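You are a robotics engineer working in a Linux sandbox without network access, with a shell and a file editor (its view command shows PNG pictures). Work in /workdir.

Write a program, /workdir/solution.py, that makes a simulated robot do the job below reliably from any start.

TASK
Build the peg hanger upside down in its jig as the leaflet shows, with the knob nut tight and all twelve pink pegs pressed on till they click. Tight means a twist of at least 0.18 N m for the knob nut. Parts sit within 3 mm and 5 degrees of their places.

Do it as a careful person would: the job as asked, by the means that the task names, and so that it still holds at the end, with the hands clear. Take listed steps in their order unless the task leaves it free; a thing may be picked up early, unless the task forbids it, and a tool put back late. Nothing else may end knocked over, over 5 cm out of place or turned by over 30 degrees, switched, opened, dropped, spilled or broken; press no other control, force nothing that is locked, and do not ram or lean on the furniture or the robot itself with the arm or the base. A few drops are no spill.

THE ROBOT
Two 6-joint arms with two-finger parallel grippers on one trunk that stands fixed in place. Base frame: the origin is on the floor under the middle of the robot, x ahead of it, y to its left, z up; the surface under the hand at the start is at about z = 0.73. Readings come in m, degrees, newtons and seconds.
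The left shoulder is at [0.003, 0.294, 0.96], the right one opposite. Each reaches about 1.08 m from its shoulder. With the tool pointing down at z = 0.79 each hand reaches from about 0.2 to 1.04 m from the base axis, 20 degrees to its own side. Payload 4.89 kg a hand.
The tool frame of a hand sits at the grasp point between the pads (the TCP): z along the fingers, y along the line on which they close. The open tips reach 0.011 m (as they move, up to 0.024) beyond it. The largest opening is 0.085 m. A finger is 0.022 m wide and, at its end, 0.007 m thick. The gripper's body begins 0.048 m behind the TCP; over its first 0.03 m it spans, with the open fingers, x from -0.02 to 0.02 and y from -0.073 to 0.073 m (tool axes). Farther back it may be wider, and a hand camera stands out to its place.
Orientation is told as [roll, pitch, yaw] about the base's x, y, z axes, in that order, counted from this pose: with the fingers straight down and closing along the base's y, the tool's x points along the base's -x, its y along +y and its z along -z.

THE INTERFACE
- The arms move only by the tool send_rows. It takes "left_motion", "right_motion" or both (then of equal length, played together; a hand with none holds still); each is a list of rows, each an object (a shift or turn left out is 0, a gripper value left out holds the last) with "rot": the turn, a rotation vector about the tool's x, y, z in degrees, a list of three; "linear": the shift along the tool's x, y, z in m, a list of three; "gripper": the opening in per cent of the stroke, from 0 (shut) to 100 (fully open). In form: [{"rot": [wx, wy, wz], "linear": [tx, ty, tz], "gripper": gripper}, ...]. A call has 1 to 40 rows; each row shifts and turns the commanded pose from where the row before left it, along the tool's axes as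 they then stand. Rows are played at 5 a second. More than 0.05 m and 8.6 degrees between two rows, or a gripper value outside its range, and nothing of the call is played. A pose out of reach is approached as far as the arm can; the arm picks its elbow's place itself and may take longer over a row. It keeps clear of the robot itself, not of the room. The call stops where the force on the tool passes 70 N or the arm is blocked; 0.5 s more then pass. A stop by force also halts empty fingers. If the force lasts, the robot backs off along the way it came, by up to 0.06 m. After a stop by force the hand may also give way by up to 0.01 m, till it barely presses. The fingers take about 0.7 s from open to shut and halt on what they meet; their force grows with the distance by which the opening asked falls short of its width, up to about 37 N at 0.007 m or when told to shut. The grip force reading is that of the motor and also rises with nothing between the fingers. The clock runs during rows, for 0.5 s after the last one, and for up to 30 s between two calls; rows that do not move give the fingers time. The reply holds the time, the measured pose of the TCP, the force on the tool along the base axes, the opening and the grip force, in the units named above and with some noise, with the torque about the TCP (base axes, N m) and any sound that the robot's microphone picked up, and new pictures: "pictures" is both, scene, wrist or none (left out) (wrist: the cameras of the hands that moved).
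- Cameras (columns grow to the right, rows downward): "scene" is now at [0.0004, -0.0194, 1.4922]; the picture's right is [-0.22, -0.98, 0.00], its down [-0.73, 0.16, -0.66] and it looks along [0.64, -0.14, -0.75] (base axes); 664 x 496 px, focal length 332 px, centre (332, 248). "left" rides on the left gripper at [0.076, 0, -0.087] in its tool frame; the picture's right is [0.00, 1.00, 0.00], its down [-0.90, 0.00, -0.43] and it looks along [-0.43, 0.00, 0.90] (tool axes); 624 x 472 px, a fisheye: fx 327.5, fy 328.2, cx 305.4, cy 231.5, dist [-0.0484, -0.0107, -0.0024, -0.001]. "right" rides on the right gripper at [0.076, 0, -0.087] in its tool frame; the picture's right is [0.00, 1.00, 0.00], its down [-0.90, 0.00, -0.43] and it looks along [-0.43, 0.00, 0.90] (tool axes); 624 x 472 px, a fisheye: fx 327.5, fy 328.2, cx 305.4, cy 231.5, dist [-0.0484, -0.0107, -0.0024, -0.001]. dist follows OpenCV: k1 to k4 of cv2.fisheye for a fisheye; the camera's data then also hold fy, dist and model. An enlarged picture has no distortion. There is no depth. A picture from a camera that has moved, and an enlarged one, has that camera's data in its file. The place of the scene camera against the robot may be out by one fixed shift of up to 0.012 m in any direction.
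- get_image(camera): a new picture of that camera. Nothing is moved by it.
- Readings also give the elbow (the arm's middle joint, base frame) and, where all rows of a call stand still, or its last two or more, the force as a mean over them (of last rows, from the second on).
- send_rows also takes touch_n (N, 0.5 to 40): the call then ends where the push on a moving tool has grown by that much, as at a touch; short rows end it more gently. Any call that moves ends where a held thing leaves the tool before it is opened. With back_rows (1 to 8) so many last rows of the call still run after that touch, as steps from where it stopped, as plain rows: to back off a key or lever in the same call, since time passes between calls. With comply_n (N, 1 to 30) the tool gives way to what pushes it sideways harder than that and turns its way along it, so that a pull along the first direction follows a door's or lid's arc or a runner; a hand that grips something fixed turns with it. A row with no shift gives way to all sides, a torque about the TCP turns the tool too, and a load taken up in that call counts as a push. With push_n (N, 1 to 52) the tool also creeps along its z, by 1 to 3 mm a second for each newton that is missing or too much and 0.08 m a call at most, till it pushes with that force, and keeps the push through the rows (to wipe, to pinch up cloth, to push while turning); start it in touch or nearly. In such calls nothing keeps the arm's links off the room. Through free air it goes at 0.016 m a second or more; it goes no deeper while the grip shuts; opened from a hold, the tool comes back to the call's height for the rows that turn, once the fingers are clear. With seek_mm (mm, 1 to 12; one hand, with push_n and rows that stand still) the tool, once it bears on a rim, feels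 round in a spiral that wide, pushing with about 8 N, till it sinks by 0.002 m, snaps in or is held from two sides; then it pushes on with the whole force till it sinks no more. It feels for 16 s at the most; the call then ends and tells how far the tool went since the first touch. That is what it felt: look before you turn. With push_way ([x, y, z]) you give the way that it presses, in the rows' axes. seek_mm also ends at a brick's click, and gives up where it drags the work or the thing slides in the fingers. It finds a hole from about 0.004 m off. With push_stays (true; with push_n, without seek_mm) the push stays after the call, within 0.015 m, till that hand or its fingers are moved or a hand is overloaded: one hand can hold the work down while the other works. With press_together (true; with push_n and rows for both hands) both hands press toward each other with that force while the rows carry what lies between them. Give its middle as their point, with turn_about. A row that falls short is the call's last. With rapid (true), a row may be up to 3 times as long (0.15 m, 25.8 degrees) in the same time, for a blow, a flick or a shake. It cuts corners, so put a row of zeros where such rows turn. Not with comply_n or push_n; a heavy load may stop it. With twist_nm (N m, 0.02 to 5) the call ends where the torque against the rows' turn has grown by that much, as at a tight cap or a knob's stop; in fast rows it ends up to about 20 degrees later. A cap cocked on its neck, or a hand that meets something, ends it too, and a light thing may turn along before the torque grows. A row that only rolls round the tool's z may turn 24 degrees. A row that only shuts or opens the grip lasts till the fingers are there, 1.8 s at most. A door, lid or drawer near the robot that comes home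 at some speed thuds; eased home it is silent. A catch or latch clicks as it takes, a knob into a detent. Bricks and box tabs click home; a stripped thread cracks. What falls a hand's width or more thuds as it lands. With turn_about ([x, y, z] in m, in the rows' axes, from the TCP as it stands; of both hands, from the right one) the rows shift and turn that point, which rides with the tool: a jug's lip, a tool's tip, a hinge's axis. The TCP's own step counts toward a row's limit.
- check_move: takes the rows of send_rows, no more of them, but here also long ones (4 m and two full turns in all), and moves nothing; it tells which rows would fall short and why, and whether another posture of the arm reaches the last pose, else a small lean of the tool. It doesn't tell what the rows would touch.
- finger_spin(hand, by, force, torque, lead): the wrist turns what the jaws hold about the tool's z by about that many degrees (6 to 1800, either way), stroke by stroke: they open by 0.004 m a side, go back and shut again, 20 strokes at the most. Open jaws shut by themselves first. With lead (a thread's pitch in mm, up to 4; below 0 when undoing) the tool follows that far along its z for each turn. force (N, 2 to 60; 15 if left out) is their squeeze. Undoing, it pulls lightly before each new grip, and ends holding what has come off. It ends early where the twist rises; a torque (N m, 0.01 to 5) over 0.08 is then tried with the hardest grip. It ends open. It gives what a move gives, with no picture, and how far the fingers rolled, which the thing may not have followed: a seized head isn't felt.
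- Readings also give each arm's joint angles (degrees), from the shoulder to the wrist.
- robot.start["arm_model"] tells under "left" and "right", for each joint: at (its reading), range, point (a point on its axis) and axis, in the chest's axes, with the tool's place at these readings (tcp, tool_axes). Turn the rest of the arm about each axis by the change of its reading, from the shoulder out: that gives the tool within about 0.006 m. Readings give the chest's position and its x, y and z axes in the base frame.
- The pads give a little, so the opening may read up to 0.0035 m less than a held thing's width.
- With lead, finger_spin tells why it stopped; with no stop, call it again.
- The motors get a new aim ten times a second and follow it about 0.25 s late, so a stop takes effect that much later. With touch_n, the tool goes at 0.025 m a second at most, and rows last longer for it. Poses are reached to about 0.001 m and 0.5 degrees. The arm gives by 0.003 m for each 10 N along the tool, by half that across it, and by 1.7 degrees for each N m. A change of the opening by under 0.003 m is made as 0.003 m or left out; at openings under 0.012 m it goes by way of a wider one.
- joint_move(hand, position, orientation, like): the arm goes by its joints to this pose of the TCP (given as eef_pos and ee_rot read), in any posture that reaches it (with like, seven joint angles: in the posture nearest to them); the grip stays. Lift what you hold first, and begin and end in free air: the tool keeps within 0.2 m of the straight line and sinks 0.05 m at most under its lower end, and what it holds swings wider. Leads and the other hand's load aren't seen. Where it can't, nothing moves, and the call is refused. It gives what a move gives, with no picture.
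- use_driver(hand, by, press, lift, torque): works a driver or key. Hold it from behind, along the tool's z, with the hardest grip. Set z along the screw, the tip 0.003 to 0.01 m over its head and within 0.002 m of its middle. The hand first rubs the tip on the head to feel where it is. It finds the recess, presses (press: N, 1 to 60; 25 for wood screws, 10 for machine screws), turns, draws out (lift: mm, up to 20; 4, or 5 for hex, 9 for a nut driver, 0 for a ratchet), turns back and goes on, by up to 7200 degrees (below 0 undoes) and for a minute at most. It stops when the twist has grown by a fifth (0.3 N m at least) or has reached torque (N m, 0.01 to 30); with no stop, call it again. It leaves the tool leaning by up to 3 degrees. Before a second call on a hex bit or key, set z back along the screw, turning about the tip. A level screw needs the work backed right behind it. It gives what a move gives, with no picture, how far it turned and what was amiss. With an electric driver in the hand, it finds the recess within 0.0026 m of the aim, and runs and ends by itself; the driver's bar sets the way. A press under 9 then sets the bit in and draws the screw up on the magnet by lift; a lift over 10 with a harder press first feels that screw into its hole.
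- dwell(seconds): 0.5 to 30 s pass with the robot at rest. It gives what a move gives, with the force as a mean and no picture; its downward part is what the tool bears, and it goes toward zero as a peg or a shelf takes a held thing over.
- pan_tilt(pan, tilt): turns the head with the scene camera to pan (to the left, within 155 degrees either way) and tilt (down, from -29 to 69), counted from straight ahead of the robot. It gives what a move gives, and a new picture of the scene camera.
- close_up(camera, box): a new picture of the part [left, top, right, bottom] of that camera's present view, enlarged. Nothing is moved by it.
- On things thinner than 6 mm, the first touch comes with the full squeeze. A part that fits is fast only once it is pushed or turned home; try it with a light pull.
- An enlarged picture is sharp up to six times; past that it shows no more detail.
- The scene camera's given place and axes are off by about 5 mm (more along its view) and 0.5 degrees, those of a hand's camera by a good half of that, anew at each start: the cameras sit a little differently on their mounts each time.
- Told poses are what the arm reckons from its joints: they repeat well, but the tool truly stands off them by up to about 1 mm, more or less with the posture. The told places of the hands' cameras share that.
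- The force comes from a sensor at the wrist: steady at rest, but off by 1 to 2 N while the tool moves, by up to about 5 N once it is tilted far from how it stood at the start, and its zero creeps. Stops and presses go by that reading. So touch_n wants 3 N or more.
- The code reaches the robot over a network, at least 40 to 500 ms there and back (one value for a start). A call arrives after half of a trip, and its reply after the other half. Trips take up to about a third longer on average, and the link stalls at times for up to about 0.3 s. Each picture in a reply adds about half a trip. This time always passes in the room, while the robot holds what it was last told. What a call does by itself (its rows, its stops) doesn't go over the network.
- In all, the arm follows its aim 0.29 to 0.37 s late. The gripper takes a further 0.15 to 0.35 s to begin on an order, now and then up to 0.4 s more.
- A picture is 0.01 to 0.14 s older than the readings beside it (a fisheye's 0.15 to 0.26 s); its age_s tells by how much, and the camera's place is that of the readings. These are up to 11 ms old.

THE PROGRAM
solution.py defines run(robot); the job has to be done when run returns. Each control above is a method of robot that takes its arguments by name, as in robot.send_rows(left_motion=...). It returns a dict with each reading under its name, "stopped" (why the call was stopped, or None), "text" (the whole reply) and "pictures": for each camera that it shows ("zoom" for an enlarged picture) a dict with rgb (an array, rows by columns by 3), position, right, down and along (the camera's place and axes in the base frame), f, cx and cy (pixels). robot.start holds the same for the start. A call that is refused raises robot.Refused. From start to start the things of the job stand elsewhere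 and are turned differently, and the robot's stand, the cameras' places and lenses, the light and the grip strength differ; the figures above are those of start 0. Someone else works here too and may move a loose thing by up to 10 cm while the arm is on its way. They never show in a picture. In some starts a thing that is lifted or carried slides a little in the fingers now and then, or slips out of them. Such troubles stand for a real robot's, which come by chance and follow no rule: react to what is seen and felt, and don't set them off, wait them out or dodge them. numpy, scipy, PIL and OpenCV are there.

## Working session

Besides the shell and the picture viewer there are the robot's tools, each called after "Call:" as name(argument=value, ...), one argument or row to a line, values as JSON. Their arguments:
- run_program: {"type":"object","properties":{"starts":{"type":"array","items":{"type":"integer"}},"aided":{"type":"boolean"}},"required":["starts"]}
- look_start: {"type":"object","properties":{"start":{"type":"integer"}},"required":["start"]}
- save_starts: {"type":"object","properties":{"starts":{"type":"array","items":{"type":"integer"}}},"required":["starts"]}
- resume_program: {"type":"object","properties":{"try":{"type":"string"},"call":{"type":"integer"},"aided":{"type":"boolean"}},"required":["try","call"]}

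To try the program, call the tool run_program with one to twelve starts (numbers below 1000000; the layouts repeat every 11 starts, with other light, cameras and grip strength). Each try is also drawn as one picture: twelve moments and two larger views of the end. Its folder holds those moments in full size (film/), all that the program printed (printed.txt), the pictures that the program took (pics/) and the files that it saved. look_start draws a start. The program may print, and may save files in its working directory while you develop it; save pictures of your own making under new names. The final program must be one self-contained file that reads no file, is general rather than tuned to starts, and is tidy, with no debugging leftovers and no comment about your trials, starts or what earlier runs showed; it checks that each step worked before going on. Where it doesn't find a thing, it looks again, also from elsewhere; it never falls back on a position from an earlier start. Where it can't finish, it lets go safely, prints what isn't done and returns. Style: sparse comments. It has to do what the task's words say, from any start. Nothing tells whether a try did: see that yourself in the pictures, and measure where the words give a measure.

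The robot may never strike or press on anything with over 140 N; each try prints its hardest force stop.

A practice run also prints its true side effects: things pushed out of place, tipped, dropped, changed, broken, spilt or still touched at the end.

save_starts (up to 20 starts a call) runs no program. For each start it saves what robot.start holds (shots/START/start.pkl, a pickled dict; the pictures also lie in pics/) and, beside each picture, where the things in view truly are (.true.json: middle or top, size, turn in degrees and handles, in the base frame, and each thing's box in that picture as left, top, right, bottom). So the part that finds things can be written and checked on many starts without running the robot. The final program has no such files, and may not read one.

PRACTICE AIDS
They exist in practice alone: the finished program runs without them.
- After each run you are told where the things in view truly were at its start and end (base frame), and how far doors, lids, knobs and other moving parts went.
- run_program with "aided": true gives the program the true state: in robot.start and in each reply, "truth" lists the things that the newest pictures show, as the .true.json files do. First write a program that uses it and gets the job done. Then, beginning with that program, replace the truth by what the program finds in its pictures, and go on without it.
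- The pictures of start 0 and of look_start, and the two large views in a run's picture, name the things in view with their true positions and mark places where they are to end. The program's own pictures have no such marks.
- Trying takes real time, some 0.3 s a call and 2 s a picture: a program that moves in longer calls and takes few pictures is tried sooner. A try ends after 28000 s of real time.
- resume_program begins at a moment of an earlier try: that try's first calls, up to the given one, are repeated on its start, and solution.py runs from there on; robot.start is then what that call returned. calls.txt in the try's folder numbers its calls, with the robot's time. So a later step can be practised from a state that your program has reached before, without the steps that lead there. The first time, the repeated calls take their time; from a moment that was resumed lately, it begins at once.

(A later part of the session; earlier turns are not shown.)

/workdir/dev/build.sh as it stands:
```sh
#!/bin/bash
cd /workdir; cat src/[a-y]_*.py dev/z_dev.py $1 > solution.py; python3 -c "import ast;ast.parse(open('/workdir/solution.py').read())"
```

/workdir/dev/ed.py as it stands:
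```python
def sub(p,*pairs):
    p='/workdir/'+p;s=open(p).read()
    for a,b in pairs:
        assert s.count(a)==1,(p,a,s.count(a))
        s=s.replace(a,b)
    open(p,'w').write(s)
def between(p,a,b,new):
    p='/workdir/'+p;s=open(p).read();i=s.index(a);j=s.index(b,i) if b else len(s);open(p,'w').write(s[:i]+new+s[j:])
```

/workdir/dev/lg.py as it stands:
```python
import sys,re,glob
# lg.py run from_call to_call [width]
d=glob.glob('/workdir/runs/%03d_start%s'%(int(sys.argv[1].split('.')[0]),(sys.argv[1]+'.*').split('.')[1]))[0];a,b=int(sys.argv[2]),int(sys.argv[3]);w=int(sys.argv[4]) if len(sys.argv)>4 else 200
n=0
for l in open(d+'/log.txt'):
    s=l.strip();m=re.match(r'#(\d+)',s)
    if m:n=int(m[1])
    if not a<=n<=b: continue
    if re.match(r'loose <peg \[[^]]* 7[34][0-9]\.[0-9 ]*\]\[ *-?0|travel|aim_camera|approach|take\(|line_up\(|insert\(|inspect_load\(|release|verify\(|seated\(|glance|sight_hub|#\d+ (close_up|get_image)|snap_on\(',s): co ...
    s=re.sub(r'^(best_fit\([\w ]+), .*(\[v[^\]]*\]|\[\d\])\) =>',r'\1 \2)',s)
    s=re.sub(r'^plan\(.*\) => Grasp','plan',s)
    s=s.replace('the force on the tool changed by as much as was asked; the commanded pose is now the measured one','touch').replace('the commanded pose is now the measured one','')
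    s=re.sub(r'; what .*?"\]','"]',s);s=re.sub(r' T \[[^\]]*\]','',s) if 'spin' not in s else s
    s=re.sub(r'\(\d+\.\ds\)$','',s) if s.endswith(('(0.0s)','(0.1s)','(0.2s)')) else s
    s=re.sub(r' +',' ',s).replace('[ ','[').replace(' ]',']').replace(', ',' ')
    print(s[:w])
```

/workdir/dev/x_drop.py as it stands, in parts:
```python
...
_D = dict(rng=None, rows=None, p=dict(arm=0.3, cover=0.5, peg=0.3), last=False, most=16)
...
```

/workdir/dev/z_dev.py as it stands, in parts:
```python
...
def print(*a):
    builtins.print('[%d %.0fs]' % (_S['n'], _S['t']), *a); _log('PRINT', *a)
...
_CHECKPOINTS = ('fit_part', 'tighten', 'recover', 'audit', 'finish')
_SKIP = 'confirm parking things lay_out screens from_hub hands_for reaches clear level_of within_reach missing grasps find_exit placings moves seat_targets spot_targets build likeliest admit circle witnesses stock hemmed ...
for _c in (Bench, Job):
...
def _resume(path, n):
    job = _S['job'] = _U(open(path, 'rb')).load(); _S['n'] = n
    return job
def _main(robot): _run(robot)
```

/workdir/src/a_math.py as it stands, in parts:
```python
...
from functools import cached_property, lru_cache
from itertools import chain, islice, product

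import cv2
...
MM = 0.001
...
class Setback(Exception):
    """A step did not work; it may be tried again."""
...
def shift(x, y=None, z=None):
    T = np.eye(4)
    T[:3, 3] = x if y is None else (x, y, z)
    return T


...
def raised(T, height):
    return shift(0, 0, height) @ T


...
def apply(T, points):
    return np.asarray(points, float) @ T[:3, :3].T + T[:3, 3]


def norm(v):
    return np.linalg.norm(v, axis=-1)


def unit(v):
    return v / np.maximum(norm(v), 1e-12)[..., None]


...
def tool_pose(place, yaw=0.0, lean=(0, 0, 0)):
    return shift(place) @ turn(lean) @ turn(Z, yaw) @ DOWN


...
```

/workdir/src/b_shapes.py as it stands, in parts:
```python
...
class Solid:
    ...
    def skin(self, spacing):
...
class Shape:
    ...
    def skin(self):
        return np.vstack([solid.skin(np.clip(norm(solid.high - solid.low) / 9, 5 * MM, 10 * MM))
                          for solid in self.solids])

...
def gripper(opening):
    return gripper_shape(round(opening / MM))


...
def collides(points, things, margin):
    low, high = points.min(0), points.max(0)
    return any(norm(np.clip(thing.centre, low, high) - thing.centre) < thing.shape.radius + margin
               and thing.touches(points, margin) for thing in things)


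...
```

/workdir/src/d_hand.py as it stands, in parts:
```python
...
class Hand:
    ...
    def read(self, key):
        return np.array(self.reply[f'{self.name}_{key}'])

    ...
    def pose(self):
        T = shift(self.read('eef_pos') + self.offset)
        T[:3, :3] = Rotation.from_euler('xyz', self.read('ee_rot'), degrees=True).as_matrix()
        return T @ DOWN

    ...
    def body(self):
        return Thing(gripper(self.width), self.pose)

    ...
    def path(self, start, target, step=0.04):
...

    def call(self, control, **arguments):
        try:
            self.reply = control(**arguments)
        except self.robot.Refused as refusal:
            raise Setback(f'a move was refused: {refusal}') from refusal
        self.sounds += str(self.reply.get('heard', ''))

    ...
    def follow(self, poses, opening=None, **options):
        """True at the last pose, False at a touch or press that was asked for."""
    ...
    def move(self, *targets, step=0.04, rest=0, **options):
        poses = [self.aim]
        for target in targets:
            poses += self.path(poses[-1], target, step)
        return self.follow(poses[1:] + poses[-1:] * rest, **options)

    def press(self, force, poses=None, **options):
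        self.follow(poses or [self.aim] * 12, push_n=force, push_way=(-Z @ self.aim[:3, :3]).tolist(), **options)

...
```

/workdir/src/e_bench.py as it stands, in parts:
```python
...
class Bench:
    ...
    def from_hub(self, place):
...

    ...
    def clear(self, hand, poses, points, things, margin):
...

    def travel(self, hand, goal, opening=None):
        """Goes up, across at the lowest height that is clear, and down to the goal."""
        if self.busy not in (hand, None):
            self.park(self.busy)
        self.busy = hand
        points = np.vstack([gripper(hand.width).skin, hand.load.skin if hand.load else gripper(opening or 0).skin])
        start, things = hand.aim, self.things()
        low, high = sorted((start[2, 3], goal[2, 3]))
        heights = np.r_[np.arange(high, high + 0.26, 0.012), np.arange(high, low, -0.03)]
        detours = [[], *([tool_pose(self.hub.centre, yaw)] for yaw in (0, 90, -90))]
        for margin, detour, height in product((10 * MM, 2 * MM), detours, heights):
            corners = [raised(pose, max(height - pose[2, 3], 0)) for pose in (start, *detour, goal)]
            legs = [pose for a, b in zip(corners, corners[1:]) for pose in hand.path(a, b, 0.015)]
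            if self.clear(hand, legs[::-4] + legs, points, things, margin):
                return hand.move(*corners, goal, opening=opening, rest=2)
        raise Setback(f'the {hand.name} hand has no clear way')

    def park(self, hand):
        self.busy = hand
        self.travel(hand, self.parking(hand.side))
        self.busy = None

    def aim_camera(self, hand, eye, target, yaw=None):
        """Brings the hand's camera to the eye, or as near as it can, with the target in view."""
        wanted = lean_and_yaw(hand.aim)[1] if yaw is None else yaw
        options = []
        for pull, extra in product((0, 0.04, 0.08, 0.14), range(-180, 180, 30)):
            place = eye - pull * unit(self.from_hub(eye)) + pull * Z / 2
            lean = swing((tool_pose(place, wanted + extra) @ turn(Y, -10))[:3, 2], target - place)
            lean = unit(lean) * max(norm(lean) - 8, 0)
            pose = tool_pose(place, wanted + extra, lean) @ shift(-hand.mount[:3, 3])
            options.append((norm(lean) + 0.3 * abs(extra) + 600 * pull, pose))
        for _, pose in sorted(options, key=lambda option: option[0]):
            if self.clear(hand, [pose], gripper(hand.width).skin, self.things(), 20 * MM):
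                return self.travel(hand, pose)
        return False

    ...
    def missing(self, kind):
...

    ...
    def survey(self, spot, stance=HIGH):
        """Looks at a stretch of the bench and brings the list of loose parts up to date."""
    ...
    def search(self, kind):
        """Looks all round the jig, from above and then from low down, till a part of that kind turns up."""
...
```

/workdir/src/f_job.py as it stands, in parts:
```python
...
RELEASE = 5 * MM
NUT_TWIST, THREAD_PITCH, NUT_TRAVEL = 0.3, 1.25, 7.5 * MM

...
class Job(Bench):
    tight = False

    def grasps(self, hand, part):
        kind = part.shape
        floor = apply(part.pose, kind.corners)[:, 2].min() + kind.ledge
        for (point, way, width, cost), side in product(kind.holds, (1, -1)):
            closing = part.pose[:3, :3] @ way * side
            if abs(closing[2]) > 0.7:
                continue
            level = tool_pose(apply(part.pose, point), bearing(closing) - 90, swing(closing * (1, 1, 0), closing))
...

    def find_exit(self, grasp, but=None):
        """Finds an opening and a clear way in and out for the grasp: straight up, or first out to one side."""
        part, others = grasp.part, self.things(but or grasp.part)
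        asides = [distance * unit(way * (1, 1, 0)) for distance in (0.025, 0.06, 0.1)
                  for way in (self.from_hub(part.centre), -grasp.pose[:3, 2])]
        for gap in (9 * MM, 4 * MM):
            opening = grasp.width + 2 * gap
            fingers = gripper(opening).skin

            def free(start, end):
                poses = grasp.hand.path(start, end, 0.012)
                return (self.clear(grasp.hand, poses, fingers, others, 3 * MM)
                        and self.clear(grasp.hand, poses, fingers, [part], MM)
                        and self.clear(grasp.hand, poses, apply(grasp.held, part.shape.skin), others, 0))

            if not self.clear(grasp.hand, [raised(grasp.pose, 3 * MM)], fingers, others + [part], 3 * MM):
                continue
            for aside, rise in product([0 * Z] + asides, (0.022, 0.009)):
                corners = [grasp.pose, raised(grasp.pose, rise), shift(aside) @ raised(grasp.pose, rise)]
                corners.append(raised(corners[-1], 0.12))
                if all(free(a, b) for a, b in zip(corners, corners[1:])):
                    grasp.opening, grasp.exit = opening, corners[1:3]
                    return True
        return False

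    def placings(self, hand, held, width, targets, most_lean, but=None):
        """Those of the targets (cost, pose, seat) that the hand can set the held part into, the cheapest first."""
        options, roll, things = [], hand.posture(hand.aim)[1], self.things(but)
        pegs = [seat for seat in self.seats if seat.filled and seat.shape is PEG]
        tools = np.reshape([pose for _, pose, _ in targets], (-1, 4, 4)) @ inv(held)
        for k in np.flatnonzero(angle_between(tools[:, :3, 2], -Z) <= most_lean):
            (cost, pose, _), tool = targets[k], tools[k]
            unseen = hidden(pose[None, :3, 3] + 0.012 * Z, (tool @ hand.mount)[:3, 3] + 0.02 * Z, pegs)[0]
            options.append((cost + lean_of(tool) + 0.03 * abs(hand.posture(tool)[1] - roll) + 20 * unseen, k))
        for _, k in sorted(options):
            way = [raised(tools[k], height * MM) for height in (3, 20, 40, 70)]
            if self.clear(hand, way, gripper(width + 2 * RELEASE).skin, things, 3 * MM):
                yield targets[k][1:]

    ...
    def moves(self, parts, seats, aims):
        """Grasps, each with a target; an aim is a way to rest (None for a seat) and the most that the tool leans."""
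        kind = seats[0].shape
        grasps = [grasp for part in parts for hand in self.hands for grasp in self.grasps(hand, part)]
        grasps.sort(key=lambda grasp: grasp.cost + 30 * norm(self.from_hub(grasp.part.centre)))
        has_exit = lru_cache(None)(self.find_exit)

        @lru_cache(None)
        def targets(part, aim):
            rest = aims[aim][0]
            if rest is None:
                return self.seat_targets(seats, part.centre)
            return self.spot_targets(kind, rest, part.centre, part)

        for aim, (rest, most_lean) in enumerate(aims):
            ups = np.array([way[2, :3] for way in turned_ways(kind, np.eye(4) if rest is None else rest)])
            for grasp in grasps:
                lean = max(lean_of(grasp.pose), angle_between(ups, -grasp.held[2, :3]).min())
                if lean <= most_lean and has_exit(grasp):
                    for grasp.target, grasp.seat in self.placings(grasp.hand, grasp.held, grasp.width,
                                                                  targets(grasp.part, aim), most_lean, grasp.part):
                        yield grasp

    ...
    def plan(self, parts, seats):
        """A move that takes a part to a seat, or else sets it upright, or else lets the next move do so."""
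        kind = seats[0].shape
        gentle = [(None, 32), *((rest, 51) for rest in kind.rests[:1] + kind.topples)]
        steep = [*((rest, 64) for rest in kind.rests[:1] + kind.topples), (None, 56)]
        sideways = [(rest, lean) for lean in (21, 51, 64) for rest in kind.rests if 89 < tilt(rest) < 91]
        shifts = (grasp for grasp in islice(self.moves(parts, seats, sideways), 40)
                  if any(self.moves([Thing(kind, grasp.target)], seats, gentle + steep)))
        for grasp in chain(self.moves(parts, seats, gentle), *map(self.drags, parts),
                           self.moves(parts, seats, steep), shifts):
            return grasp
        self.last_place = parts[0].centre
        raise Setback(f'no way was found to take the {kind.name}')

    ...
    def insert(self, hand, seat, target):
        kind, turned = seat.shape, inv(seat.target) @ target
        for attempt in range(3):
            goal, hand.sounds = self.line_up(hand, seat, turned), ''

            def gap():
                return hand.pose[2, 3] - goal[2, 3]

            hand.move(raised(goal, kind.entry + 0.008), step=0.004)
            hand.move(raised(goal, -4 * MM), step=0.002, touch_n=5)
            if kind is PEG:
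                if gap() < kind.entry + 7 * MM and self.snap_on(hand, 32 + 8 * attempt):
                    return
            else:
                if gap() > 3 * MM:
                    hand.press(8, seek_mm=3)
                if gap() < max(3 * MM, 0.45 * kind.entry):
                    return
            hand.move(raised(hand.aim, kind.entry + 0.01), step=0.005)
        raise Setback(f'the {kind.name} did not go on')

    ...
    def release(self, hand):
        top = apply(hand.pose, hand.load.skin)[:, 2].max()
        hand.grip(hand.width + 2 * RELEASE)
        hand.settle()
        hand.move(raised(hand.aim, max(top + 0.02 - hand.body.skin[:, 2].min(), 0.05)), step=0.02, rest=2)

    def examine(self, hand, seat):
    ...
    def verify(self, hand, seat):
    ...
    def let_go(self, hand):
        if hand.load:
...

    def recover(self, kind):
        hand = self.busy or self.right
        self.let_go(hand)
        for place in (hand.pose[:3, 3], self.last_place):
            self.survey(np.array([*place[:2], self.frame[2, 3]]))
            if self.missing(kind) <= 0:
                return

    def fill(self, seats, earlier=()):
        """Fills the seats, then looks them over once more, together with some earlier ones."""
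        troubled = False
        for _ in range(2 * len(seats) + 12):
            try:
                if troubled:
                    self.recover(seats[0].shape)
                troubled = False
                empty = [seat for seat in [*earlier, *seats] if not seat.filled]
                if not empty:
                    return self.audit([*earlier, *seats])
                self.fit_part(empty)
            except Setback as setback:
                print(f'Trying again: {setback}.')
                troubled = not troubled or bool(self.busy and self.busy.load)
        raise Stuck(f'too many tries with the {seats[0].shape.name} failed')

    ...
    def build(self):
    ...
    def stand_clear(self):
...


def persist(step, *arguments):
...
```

```bash
cd /workdir && python3 dev/lg.py 17.11 111 330 230 | grep "^seize\|PRINT\|^study =>\|^drag" | sed 's/seize(Grasp(//; s/open [0-9.]*//' | head -40
```

```text
PRINT Trying again: the arm does not sit in its place.
study => 0.9039 (3.4s)
left <arm [441.3 -93.7 814.6][-0.5 5.2 150.5]> tool [440.8 -93.6 840.][-0.5 0. 150.5] lean 0  aside [0. 0. 22.] -> seat [446.5 -97.4 809.5][0. 0. 150.]))
drag(Grasp(left <arm [572.9 31.9 729.4][-0.2 0.1 7.9]> tool [572.9 31.9 765.6][0. 0. 72.9] lean 0  aside [14.7 47.8 9.] -> spot [587.6 79.7 729.4][-0.2 0.1 7.9]))
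study => 0.8908 (2.8s)
left <arm [587.2 78.7 729.6][-0.3 0.3 15.9]> tool [587.2 78.9 755.][-0.3 0. 15.9] lean 0  aside [0. 0. 22.] -> seat [520.2 -55. 809.5][0. 0. 90.]))
PRINT Trying again: INJECTED drop of arm at [520. -56. 862.].
study => 0.9192 (3.8s)
left <arm [545.8 -27.3 817.7][88.8 0.1 76.6]> tool [547.7 -43.1 844.3][1.2 0. -103.4] lean 1  aside [0. 0. 22.] -> spot [680.4 129.9 739.8][40. 0. 120.]))
study => 0.9138 (3.4s)
left <arm [682.8 130.9 738.4][90.6 -0.2 117.7]> tool [695.2 120.5 756.][-0.6 0. -62.3] lean 1  aside [0. 0. 22.] -> spot [640.4 218.4 746.8][40. 0. 180.]))
study => 0.9198 (3.4s)
left <arm [640.4 231.1 738.][90.7 -0.2 -179.1]> tool [655.3 237.7 764.4][-0.7 0. 0.9] lean 1  aside [0. 0. 22.] -> spot [680.4 129.9 739.8][40. 0. 120.]))
study => 0.9188 (2.9s)
left <arm [683.4 131.3 737.4][90.4 -0.3 119.6]> tool [696.1 121.3 754.9][-0.4 0. -60.4] lean 0  aside [0. 0. 22.] -> spot [640.4 218.4 746.8][40. 0. 180.]))
study => 0.9266 (2.9s)
left <arm [640.4 236.5 743.7][136.8 -0.2 179.7]> tool [655.4 241.2 759.7][-1.8 0. -0.3] lean 2  aside [0. 0. 22.] -> spot [677.6 128.3 750.5][90. 0. 120.]))
study => 0.9204 (2.8s)
left <arm [708.9 144.4 738.1][-90.2 0.2 119.9]> tool [692.7 160.5 764.6][-0.2 0. 119.9] lean 0  aside [0. 0. 22.] -> spot [640.4 218.4 739.8][-40. 0. 0.]))
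study => 0.9034 (3.5s)
left <arm [641.1 221. 738.][-91.1 0.1 -0.4]> tool [626.2 227.6 764.4][-1.1 0. -0.4] lean 1  aside [0. 0. 22.] -> spot [682.5 127.8 739.8][-40. 0. -30.]))
PRINT Trying again: the arm was not gripped.
study => 0.892 (3.5s)
drag(Grasp(left <arm [710.9 258.9 737.3][-90.7 -0.2 0.8]> tool [764.9 264.7 769.7][0. 0. 58.8] lean 0  aside [28.6 -41. 9.] -> spot [739.6 218. 737.3][-90.7 -0.2 0.8]))
study => 0.8947 (3.5s)
study => 0.7855 (3.3s)
left <arm [741.3 217.5 739.2][-107.7 0.2 0.7]> tool [726.1 231. 762.7][-17.7 0. 0.8] lean 18  aside [0. 0. 22.] -> spot [640.4 218.4 739.8][-40. 0. 0.]))
study => 0.9128 (3.1s)
left <arm [638.7 224.3 737.6][-91.1 -0.1 -1.3]> tool [623.8 231.1 763.9][-1.1 0. -1.3] lean 1  aside [0. 0. 22.] -> spot [682.5 127.8 739.8][-40. 0. -30.]))
```

```bash
cd /workdir && cat > /tmp/e.py <<'E'
exec(open('/workdir/dev/ed.py').read())
between('src/f_job.py',"    def find_exit(self","    def placings",'''    def find_exit(self, grasp, but=None):
        """Finds an opening and a clear way in and out for the grasp: straight up, or first out to one side."""
        if process_time() > self.deadline:
            return False
        hand, part, others = grasp.hand, grasp.part, self.things(but or grasp.part)
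        asides = [distance * unit(way * (1, 1, 0)) for distance in (0.025, 0.06, 0.1)
                  for way in (self.from_hub(part.centre), -grasp.pose[:3, 2])]
        for opening in (grasp.width + 18 * MM, grasp.width + 8 * MM):
            fingers, load = gripper(opening).skin, apply(grasp.held, part.shape.skin)
            if not self.clear(hand, [raised(grasp.pose, 3 * MM)], fingers, others + [part], 3 * MM):
                continue
            untouched = [thing for thing in others if not collides(part.skin, [thing], 0)]
            for aside, rise in product([0 * Z] + asides, (0.022, 0.009)):
                corners = [grasp.pose, raised(grasp.pose, rise), shift(aside) @ raised(grasp.pose, rise)]
                way = hand.route([*corners, raised(corners[-1], 0.12)], 0.012)
                if (self.clear(hand, way, fingers, others, 3 * MM) and self.clear(hand, way, fingers, [part], MM)
                        and self.clear(hand, way, load, untouched, 0)):
                    grasp.opening, grasp.exit = opening, corners[1:]
                    return True
        return False

''')
sub('src/f_job.py',("    tight = False\n","    tight, deadline = False, np.inf\n"),
("NUT_TWIST, THREAD","THINKING_TIME = 25\nNUT_TWIST, THREAD"),
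("""        for _, k in sorted(options):
            way""","""        for _, k in sorted(options)[:150]:
            way"""),
("""        for grasp in chain(self.moves(parts, seats, gentle), *map(self.drags, parts),
                           self.moves(parts, seats, steep), shifts):
            return grasp
""","""        for options in self.moves(parts, seats, gentle), *map(self.drags, parts), self.moves(parts, seats, steep), shifts:
            self.deadline = process_time() + THINKING_TIME
            grasp, self.deadline = next(options, None), np.inf
            if grasp:
                return grasp
"""),
("""                if lean <= most_lean and has_exit(grasp):""","""                if lean <= most_lean and process_time() < self.deadline and has_exit(grasp):"""),
("""        if process_time() > self.deadline:
            return False
""",""),
("""            else:
                if gap() > 3 * MM:
                    hand.press(8, seek_mm=3)
                if gap() < max(3 * MM, 0.45 * kind.entry):
                    return
""","""            else:
                if attempt and gap() > 3 * MM:
                    hand.press(8, seek_mm=3)
                if gap() < max(3 * MM, 0.45 * kind.entry) and norm((hand.pose - goal)[:2, 3]) < 4 * MM:
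                    return
"""),
("for attempt in range(3):\n            goal","for attempt in range(4):\n            goal"),("32 + 8 * attempt","32 + 6 * attempt"),
("""        hand.move(raised(hand.aim, max(top + 0.02 - hand.body.skin[:, 2].min(), 0.05)), step=0.02, rest=2)
""","""        if abs(hand.aim[2, 1]) > 0.3:
            # One finger lies under the part and would flip it on the way up.
            hand.move(shift(-0.035 * unit(hand.aim[:3, 2] * (1, 1, 0.4))) @ hand.aim, step=0.005)
        hand.move(raised(hand.aim, max(top + 0.02 - hand.body.skin[:, 2].min(), 0.05)), step=0.02, rest=2)
"""),
("""    def recover(self, kind):
        hand = self.busy or self.right
        self.let_go(hand)
        for place in (hand.pose[:3, 3], self.last_place):
            self.survey(np.array([*place[:2], self.frame[2, 3]]))
            if self.missing(kind) <= 0:
                return
""","""    def recover(self, seats):
        \"\"\"Frees the hand and finds the lost part, which may have fallen right into its seat.\"\"\"
        hand = self.busy or self.right
        self.let_go(hand)
        here = hand.pose[:3, 3]
        for seat in seats:
            if not seat.filled and norm((seat.centre - here)[:2]) < 0.02:
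                seat.filled = True
                with suppress(Setback):
                    return self.verify(hand, seat)
                seat.filled = False
        for place in (here, self.last_place):
            self.survey(np.array([*place[:2], self.frame[2, 3]]))
            if self.missing(seats[0].shape) <= 0:
                return
"""),
("self.recover(seats[0].shape)","self.recover(seats)"),("range(2 * len(seats) + 12)","range(3 * len(seats) + 10)"))
sub('src/a_math.py',("import chain, islice, product\n","import islice, product\nfrom time import process_time\n"))
sub('src/d_hand.py',("""    def call(self""","""    def route(self, corners, step):
        return [pose for start, target in zip(corners, corners[1:]) for pose in self.path(start, target, step)]

    def call(self"""),
("""        poses = [self.aim]
        for target in targets:
            poses += self.path(poses[-1], target, step)
        return self.follow(poses[1:] + poses[-1:] * rest, **options)
""","""        return self.follow(self.route([self.aim, *targets, *targets[-1:] * rest], step), **options)
"""))
between('src/e_bench.py',"    def travel(self","    def park(",'''    def find_way(self, hand, goal, opening=None):
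        """The corners of a way up, across at the lowest height that is clear, and down to the goal."""
        points = np.vstack([gripper(hand.width).skin, hand.load.skin if hand.load else gripper(opening or 0).skin])
        start, things = hand.aim, self.things()
        low, high = sorted((start[2, 3], goal[2, 3]))
        heights = np.r_[np.arange(high, high + 0.26, 0.012), np.arange(high, low, -0.03)]
        places = self.hub.centre, self.hub.centre + 0.2 * hand.side * Y
        detours = [[], *([tool_pose(place, yaw)] for place in places for yaw in (0, 90, -90))]
        for margin, detour, height in product((10 * MM, 2 * MM), detours, heights):
            corners = [raised(pose, max(height - pose[2, 3], 0)) for pose in (start, *detour, goal)]
            legs = hand.route(corners, 0.015)
            if self.clear(hand, legs[::-4] + legs, points, things, margin):
                return [*corners, goal]

    def travel(self, hand, goal, opening=None):
        if self.busy not in (hand, None):
            self.park(self.busy)
        self.busy, way = hand, self.find_way(hand, goal, opening)
        if not way:
            raise Setback(f'the {hand.name} hand has no clear way')
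        return hand.move(*way, opening=opening, rest=2)

''')
sub('src/e_bench.py',("self.things(), 20 * MM):\n","self.things(), 20 * MM) and self.find_way(hand, pose):\n"))
sub('dev/z_dev.py',("circle witnesses","circle find_way witnesses"))
E
python3 /tmp/e.py; grep -c seek_mm runs/01[567]*/log.txt | tr '\n' ' '; grep -n -B4 "no clear way" runs/017_start9/log.txt | head -8 | cut -c1-200; ls runs/017_start11/job15*; sed -n 155,158p runs/017_start11/calls.txt | cut -c1-100; ls dev/x_* dev/r_* 2>/dev/null; grep -l _resume dev/*.py /tmp/*.py
```

```text
runs/015_start1/log.txt:1 runs/015_start2/log.txt:1 runs/015_start3/log.txt:4 runs/015_start4/log.txt:0 runs/015_start6/log.txt:0 runs/015_start7/log.txt:3 runs/016_start10/log.txt:0 runs/016_start4/log.txt:0 runs/016_start5/log.txt:3 runs/016_start6/log.txt:2 runs/016_start8/log.txt:2 runs/016_start9/log.txt:2 runs/017_start10/log.txt:0 runs/017_start11/log.txt:1 runs/017_start15/log.txt:0 runs/017_start16/log.txt:3 runs/017_start8/log.txt:0 runs/017_start9/log.txt:1 826-          park(right)
827-            travel(right, [ 420.  -400.  1129.4][180.   0. 180.])
828-              #190 r 21  t 603.2 [0.4192, -0.3993, 1.1288] [-0.1, 0.1, -0.1] F [0.21, -0.59, -0.32] T [0.05, 0.09, 0.0] w 0.0099 0.0   
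829-            travel => True (0.0s)
830:        ! travel Setback('the left hand has no clear way')
831:      ! aim_camera Setback('the left hand has no clear way')
832:    ! survey Setback('the left hand has no clear way')
833:  ! recover Setback('the left hand has no clear way')
runs/017_start11/job156.pkl
155 355.5 s send_rows
156 357.1 s send_rows
157 358.5 s send_rows
158 365.4 s send_rows
dev/x_drop.py
dev/z_dev.py
```

```bash
cd /workdir; sed -n 823,825p runs/017_start9/log.txt | cut -c1-200; cat > /tmp/a.py <<'E'
import glob,re,numpy as np
np.set_printoptions(precision=1,suppress=True,linewidth=200)
f=lambda s:np.array([float(x) for x in s.replace(',',' ').split()])
R={}
for d in sorted(glob.glob('/workdir/runs/01[567]*')):
    L=open(d+'/log.txt').read().split('\n')
    for i,l in enumerate(L):
        m=re.search(r'line_up\(\w+, <([a-z ]+) \[',l)
        if m: kind=m[1]
        m=re.search(r'line_up => \[(.*?)\]',l)
        if m:
            g=f(m[1]);P=[f(re.search(r' t [\d.]+ \[(.*?)\]',x)[1])*1000-g for x in L[i+1:i+4] if '#' in x and ' t ' in x]
            sk=any('seek' in x for x in L[i+1:i+6]);R.setdefault(kind,[]).append([np.hypot(*P[1][:2]),P[1][2],sk])
            if sk: 
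                x=[x for x in L[i+1:i+6] if 'seek' in x][0]
                print(d[-11:],kind,P[1],'->',f(re.search(r' t [\d.]+ \[(.*?)\]',x)[1])*1000-g)
for k,v in R.items():
    v=np.array(v);print(k,len(v),'lateral pct',np.percentile(v[:,0],[50,90,100]),'gap',np.percentile(v[:,1],[0,10,50,90,100]),v[:,2].sum())
E
python3 /tmp/a.py
```

```text
    survey([ 570.6 -129.2  729.4])
      aim_camera(left, [ 556.9 -228.3 1059.4], [ 570.6 -129.2  729.4])
        travel(left, [ 546.1 -247.7  982.1][177.  -12.2  90.8])
/015_start1 cover [ 0.   0.8 16. ] -> [-0.4 -0.6 -0.1]
/015_start2 cover [ 0.4  0.7 16.1] -> [-1.2  0.9  0.1]
/015_start3 arm [-1.3 -0.7  9.1] -> [-1.1 -0.1 -1.4]
/015_start3 arm [ 1.3 -0.9  9.1] -> [-1.7 -0.2 -1.6]
/015_start3 cover [ 0.1  0.  16.1] -> [-1.2  0.3  0.1]
/015_start3 knob nut [-0.3  0.1  3.1] -> [ 0.4 -0.5 -0.5]
/015_start7 arm [1.  0.1 8.1] -> [ 1.1  0.2 -2.1]
/015_start7 cover [ 0.5  0.3 15.9] -> [ 0.3 -0.1  0.1]
/015_start7 knob nut [0.4 0.2 4.3] -> [ 0.4 -1.4  0.6]
/016_start5 arm [ 0.4 -0.9  8.2] -> [-1.4 -0.6 -2.9]
/016_start5 cover [-0.3  0.4 16.1] -> [-1.2  0.8 -0.2]
/016_start5 knob nut [1.2 0.  4.2] -> [ 1.2 -0.3  0.1]
/016_start6 cover [ 0.3  0.8 16. ] -> [ 0.  -0.2  0.1]
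/016_start6 knob nut [ 0.7 -0.1  4.4] -> [-1.2 -0.4  0.6]
/016_start8 arm [ 1.3 -0.8  8.5] -> [ 0.1  0.4 -2. ]
/016_start8 arm [-0.1 -1.3  9.6] -> [-0.2  1.1 -1.1]
/016_start9 arm [ 0.1 -0.6  9.2] -> [ 0.9  1.  -1.1]
/016_start9 knob nut [0.1 0.1 3.8] -> [-1.5 -0.4  0.8]
017_start11 arm [ 0.6 -1.   9.5] -> [-7.7  4.5  3.9]
017_start16 arm [-0.3 -1.8  8.4] -> [ 0.7 -1.1 -2.1]
017_start16 arm [-0.2 -1.4  7.8] -> [-0.4 -0.9 -2.4]
017_start16 arm [-0.6 -0.7  8.6] -> [-2.   1.2 -1.4]
/017_start9 arm [ 0.7 -0.5  9.7] -> [ 0.2 -0.7 -1.2]
arm 104 lateral pct [0.6 1.3 1.8] gap [-2.1 -1.7 -0.8  8.   9.7] 12.0
cover 9 lateral pct [0.6 0.8 0.9] gap [ 0.1  0.2 16.  16.1 16.1] 6.0
knob nut 9 lateral pct [0.4 0.8 1.2] gap [-0.3 -0.1  3.1  4.3  4.4] 5.0
peg 48 lateral pct [0.5 1.  1.6] gap [3.3 3.9 4.7 5.2 5.5] 0.0
```

```bash
cd /workdir && cat > /tmp/e.py <<'E'
exec(open('/workdir/dev/ed.py').read())
sub('src/f_job.py',("if attempt and gap() > 3 * MM:","if gap() > 3 * MM:"))
E
python3 /tmp/e.py; cat >> dev/z_dev.py <<'E'
def _go_on(path, n, recover=False, upto=9):
    job = _resume('/workdir/runs/%s/job%03d.pkl' % (path, n), n); S = job.seats
    try:
        for k, (seats, earlier) in enumerate(((S[:6], ()), (S[6:7], ()), (S[7:8], ()), (S[8:14], ()), (S[14:], S[8:14]))):
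            if k > upto: break
            if k == 3 and not job.tight:
                S[7].offset = shift(0, 0, 0.029); persist(job.tighten, S[7])
            if all(s.filled for s in seats): continue
            if recover: job.recover(seats); recover = False
            job.fill(seats, earlier)
    except (Stuck, Setback) as e: print('NOT FINISHED', e)
    job.stand_clear()
E
cat > dev/rs.sh <<'E'
#!/bin/bash
# rs.sh RUN CALL "args" "python for _D"
cd /workdir; (cat dev/x_drop.py; echo "${4:-_D['last'] = True; _D['p'] = {k: 0 for k in ('arm', 'cover', 'peg', 'knob nut')\}}"; echo "def _main(robot): _go_on('$1', $2, $3)") > /tmp/x.py; dev/build.sh /tmp/x.py
E
chmod +x dev/rs.sh; dev/rs.sh 017_start11 156 "True, 2" "_D.update(last=False, most=7, p={'arm':0,'cover':1,'knob nut':1,'peg':0})"
```

```text
(no output)
```

Call:
resume_program(
  try="017_start11",
  call=156,
  aided=true,
)

```text
start 11: the program ran to its end; ended at 1422 s after 521 calls; force stops 0; side effects: none; picture: runs/018_start11/film.png
truly, at the start (base frame, m): hanger arm middle [0.394, 0.041, 0.739], turned -21.0 degrees; hanger arm middle [0.423, 0.141, 0.739], turned -8.0 degrees; hanger arm middle [0.435, 0.232, 0.739], turned 15.0 degrees; hanger arm middle [0.573, 0.032, 0.739], turned 8.0 degrees; hanger arm middle [0.686, 0.133, 0.739], turned 23.0 degrees; hanger arm middle [0.641, 0.224, 0.739], turned 19.0 degrees; hub cover middle [0.371, -0.33, 0.738], turned -73.0 degrees; knob nut middle [0.374, -0.518, 0.738], turned -118.0 degrees; hanger peg middle [0.5, -0.343, 0.771], turned -90.0 degrees; hanger peg middle [0.5, -0.389, 0.771], turned -90.0 degrees; hanger peg middle [0.5, -0.435, 0.771], turned -90.0 degrees; hanger peg middle [0.5, -0.481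, 0.771], turned -90.0 degrees; hanger peg middle [0.57, -0.343, 0.771], turned -90.0 degrees; hanger peg middle [0.57, -0.389, 0.771], turned -90.0 degrees; hanger peg middle [0.57, -0.435, 0.771], turned -90.0 degrees; hanger peg middle [0.57, -0.481, 0.771], turned -90.0 degrees
truly, at the end (base frame, m): hanger arm middle [0.594, -0.182, 0.819], turned -30.0 degrees; hanger arm middle [0.52, -0.225, 0.819], turned -90.0 degrees; hanger arm middle [0.594, -0.098, 0.819], turned 30.0 degrees; hanger arm middle [0.639, 0.229, 0.738], turned 1.0 degrees; hanger arm middle [0.446, -0.183, 0.819], turned -150.0 degrees; hanger arm middle [0.447, -0.098, 0.819], turned 150.0 degrees; hub cover middle [0.371, -0.33, 0.738], turned -73.0 degrees; knob nut middle [0.374, -0.518, 0.738], turned -118.0 degrees; hanger peg middle [0.5, -0.343, 0.771], turned -90.0 degrees; hanger peg middle [0.5, -0.389, 0.771], turned -90.0 degrees; hanger peg middle [0.5, -0.435, 0.771], turned -90.0 degrees; hanger peg middle [0.5, -0.481, 0.771], turned -90.0 degrees; hanger peg middle [0.57, -0.343, 0.771], turned -90.0 degrees; hanger peg middle [0.57, -0.389, 0.771], turned -90.0 degrees; hanger peg middle [0.57, -0.435, 0.771], turned -90.0 degrees; hanger peg middle [0.57, -0.481, 0.771], turned -90.0 degrees
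[289 618s] Trying again: the arm was not gripped.
[399 857s] Trying again: the arm was not gripped.
[676 1417s] NOT FINISHED too many tries with the arm failed
[677 1422s] end, cpu 92
```

```bash
cd /workdir && python3 dev/lg.py 18.11 156 680 100 | grep "^seize" | sed 's/.*<arm \[[^]]*\]\[\([-0-9.]*\).*/\1/' | tr '\n' ' '; echo; python3 dev/lg.py 18.11 170 204 190 | grep -v "loose\|^choose\|^fit_part\|^plan\|v1.. v1"
```

```text
88.8 90.4 90.5 89.5 90.8 90.2 90.8 92.1 91. 90.5 136.9 -115. -90.4 -90.7 -89.7 -91.3 -89.6 -91.4 -89.7 -91. -89.8 -91.2 -89.7 -91. -89.7 -91. -89.8 
#171 l 7 t 384.5 [0.5743 -0.0197 0.9387] [-3.9 -9.4 -92.2] F [-0.29 -0.11 -0.85] w 0.01 0.0
#173 l 7 t 386.8 [0.4913 -0.0548 0.9326] [15.7 -3.4 -90.4] F [1.08 -0.29 -0.79] w 0.01 0.1
study => 0.9127 (2.2s)
#175 l 8 t 392.2 [0.5475 -0.0432 0.9059] [1.2 0.2 -103.2] F [0.33 -0.16 -0.2] w 0.03 0.0
best_fit(arm [v176]) [0.9238 [545.8 -27.1 817.8][88.8 0.1 76.6]] 
seize(Grasp(left <arm [545.8 -27.1 817.8][88.8 0.1 76.6]> tool [547.6 -43. 844.4][1.2 0. -103.4] lean 1 open 0.030000000000000002 aside [0. 0. 22.] -> spot [680.4 129.9 739.8][40. 0. 120.]))
#177 l 1 t 393.5 [0.5477 -0.0437 0.8966] [1.2 0.1 -103.2] F [0.4 0.4 0.2] w 0.03 0.1
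#178 l 8 {'touch_n': 6} t 396.6 [0.5473 -0.0433 0.8447] [1.2 0.1 -103.2] F [-0.2 0.0 -0.4] w 0.03 0.1
#179 l 1 t 398.1 [0.5472 -0.0433 0.8446] [1.2 0.1 -103.7] F [-0.12 -0.08 -0.08] w 0.012 32.5
#180 l 3 t 399.5 [0.5471 -0.0432 0.8666] [1.2 0.1 -103.7] F [-0.3 0.3 -1.1] w 0.012 32.5
set_down(left [680.4 129.9 739.8][40. 0. 120.])
#181 l 18 t 403.9 [0.6731 0.1083 0.7797] [50.0 0.2 -59.9] F [3.34 -1.13 -0.84] w 0.012 33.5
best_fit(arm [v182]) [0.9178 [680.5 130.1 757.8][40.1 -1.2 121.3]] 
load <arm [15.1 -5.9 27.2][-89.9 1.5 -0.]> moved [-0.1 -0.4 0.1][0.1 0. 1.7] TRUE err [0.5 -0.1 -0.4] tilt 41/40.1
#183 l 7 {'touch_n': 4} t 406.5 [0.6725 0.1088 0.7621] [50.0 -0.7 -61.0] F [3.2 -1.1 -0.6] w 0.012 32.9
#184 l 1 t 407.9 [0.6724 0.1088 0.762] [50.3 -1.0 -61.0] F [3.31 -1.01 -0.51] w 0.022 0.1
#185 l 8 t 410.2 [0.6426 0.0925 0.7728] [50.3 -1.0 -60.9] F [3.6 -0.8 -1.0] w 0.022 0.1
#186 l 5 t 412.0 [0.6429 0.0925 0.8227] [50.3 -1.0 -61.0] F [3.05 -0.98 -1.41] w 0.022 0.1
study(<arm [680.4 129.9 733.8][40. 0. 120.]>)
#187 l 26 t 418.1 [0.6504 0.0697 0.8902] [-11.2 0.0 177.4] F [0.12 0.49 0.34] w 0.022 0.2
#189 l 11 t 421.2 [0.6687 0.1675 0.8608] [8.1 -8.5 -151.9] F [-0.12 0.11 -0.75] w 0.022 0.1
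#191 l 8 t 423.8 [0.5855 0.149 0.8411] [20.7 11.1 -145.5] F [1.22 -0.66 -1.2] w 0.022 0.1
study => 0.9133 (2.1s)
#193 l 17 t 430.3 [0.6944 0.12 0.817] [-0.5 0.1 -63.8] F [0.29 0.04 -0.02] w 0.03 0.0
best_fit(arm [v194]) [0.908 [681.7 131. 738.][90.4 -0.3 116.4]] 
seize(Grasp(left <arm [681.7 131. 738.][90.4 -0.3 116.4]> tool [693.9 120.3 755.5][-0.4 0. -63.5] lean 0 open 0.030000000000000002 aside [0. 0. 22.] -> spot [640.4 218.4 746.8][40. 0. 180.])
#195 l 1 t 431.6 [0.6934 0.1203 0.808] [-0.5 0.1 -63.8] F [0.1 0.2 0.3] w 0.03 0.1
#196 l 8 {'touch_n': 6} t 434.6 [0.6937 0.1204 0.7558] [-0.5 0.1 -63.8] F [0.4 -0.1 0.2] w 0.03 0.1
#197 l 1 t 436.2 [0.6936 0.1204 0.7559] [-0.5 0.0 -63.8] F [0.26 0.02 0.13] w 0.012 32.3
#198 l 3 t 437.6 [0.6938 0.1203 0.7781] [-0.5 0.0 -63.8] F [0.1 0.1 -1.0] w 0.012 32.4
set_down(left [640.4 218.4 746.8][40. 0. 180.])
#199 l 18 t 442.0 [0.6552 0.2084 0.7808] [50.1 -0.1 -0.3] F [1.59 -0.11 0.8] w 0.012 33.1
best_fit(arm [v200]) [0.8907 [640.7 219.3 763.8][39.9 -0.5 180.]] (0.3s)
load <arm [14.9 -6.1 19.1][-90. 0.6 0.3]> moved [0. -1.1 -0.1][0. -0.3 0.3] TRUE err [0.8 1.1 -1.3] tilt 39/39.9
#201 l 7 {'touch_n': 4} t 444.6 [0.6549 0.2073 0.7639] [50.0 -0.6 -0.3] F [1.6 0.2 1.3] w 0.012 32.9
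#202 l 1 t 446.0 [0.6549 0.2073 0.7639] [50.0 -0.6 -0.3] F [1.67 -0.03 1.47] w 0.022 0.0
#203 l 8 t 448.3 [0.654 0.1742 0.7753] [50.0 -0.6 -0.3] F [1.4 0.7 1.2] w 0.022 0.0
#204 l 5 t 450.1 [0.6549 0.1742 0.825] [50.0 -0.6 -0.3] F [1.42 0.01 0.95] w 0.022 0.0
study(<arm [640.4 218.4 733.8][40. 0. 180.]>)
```

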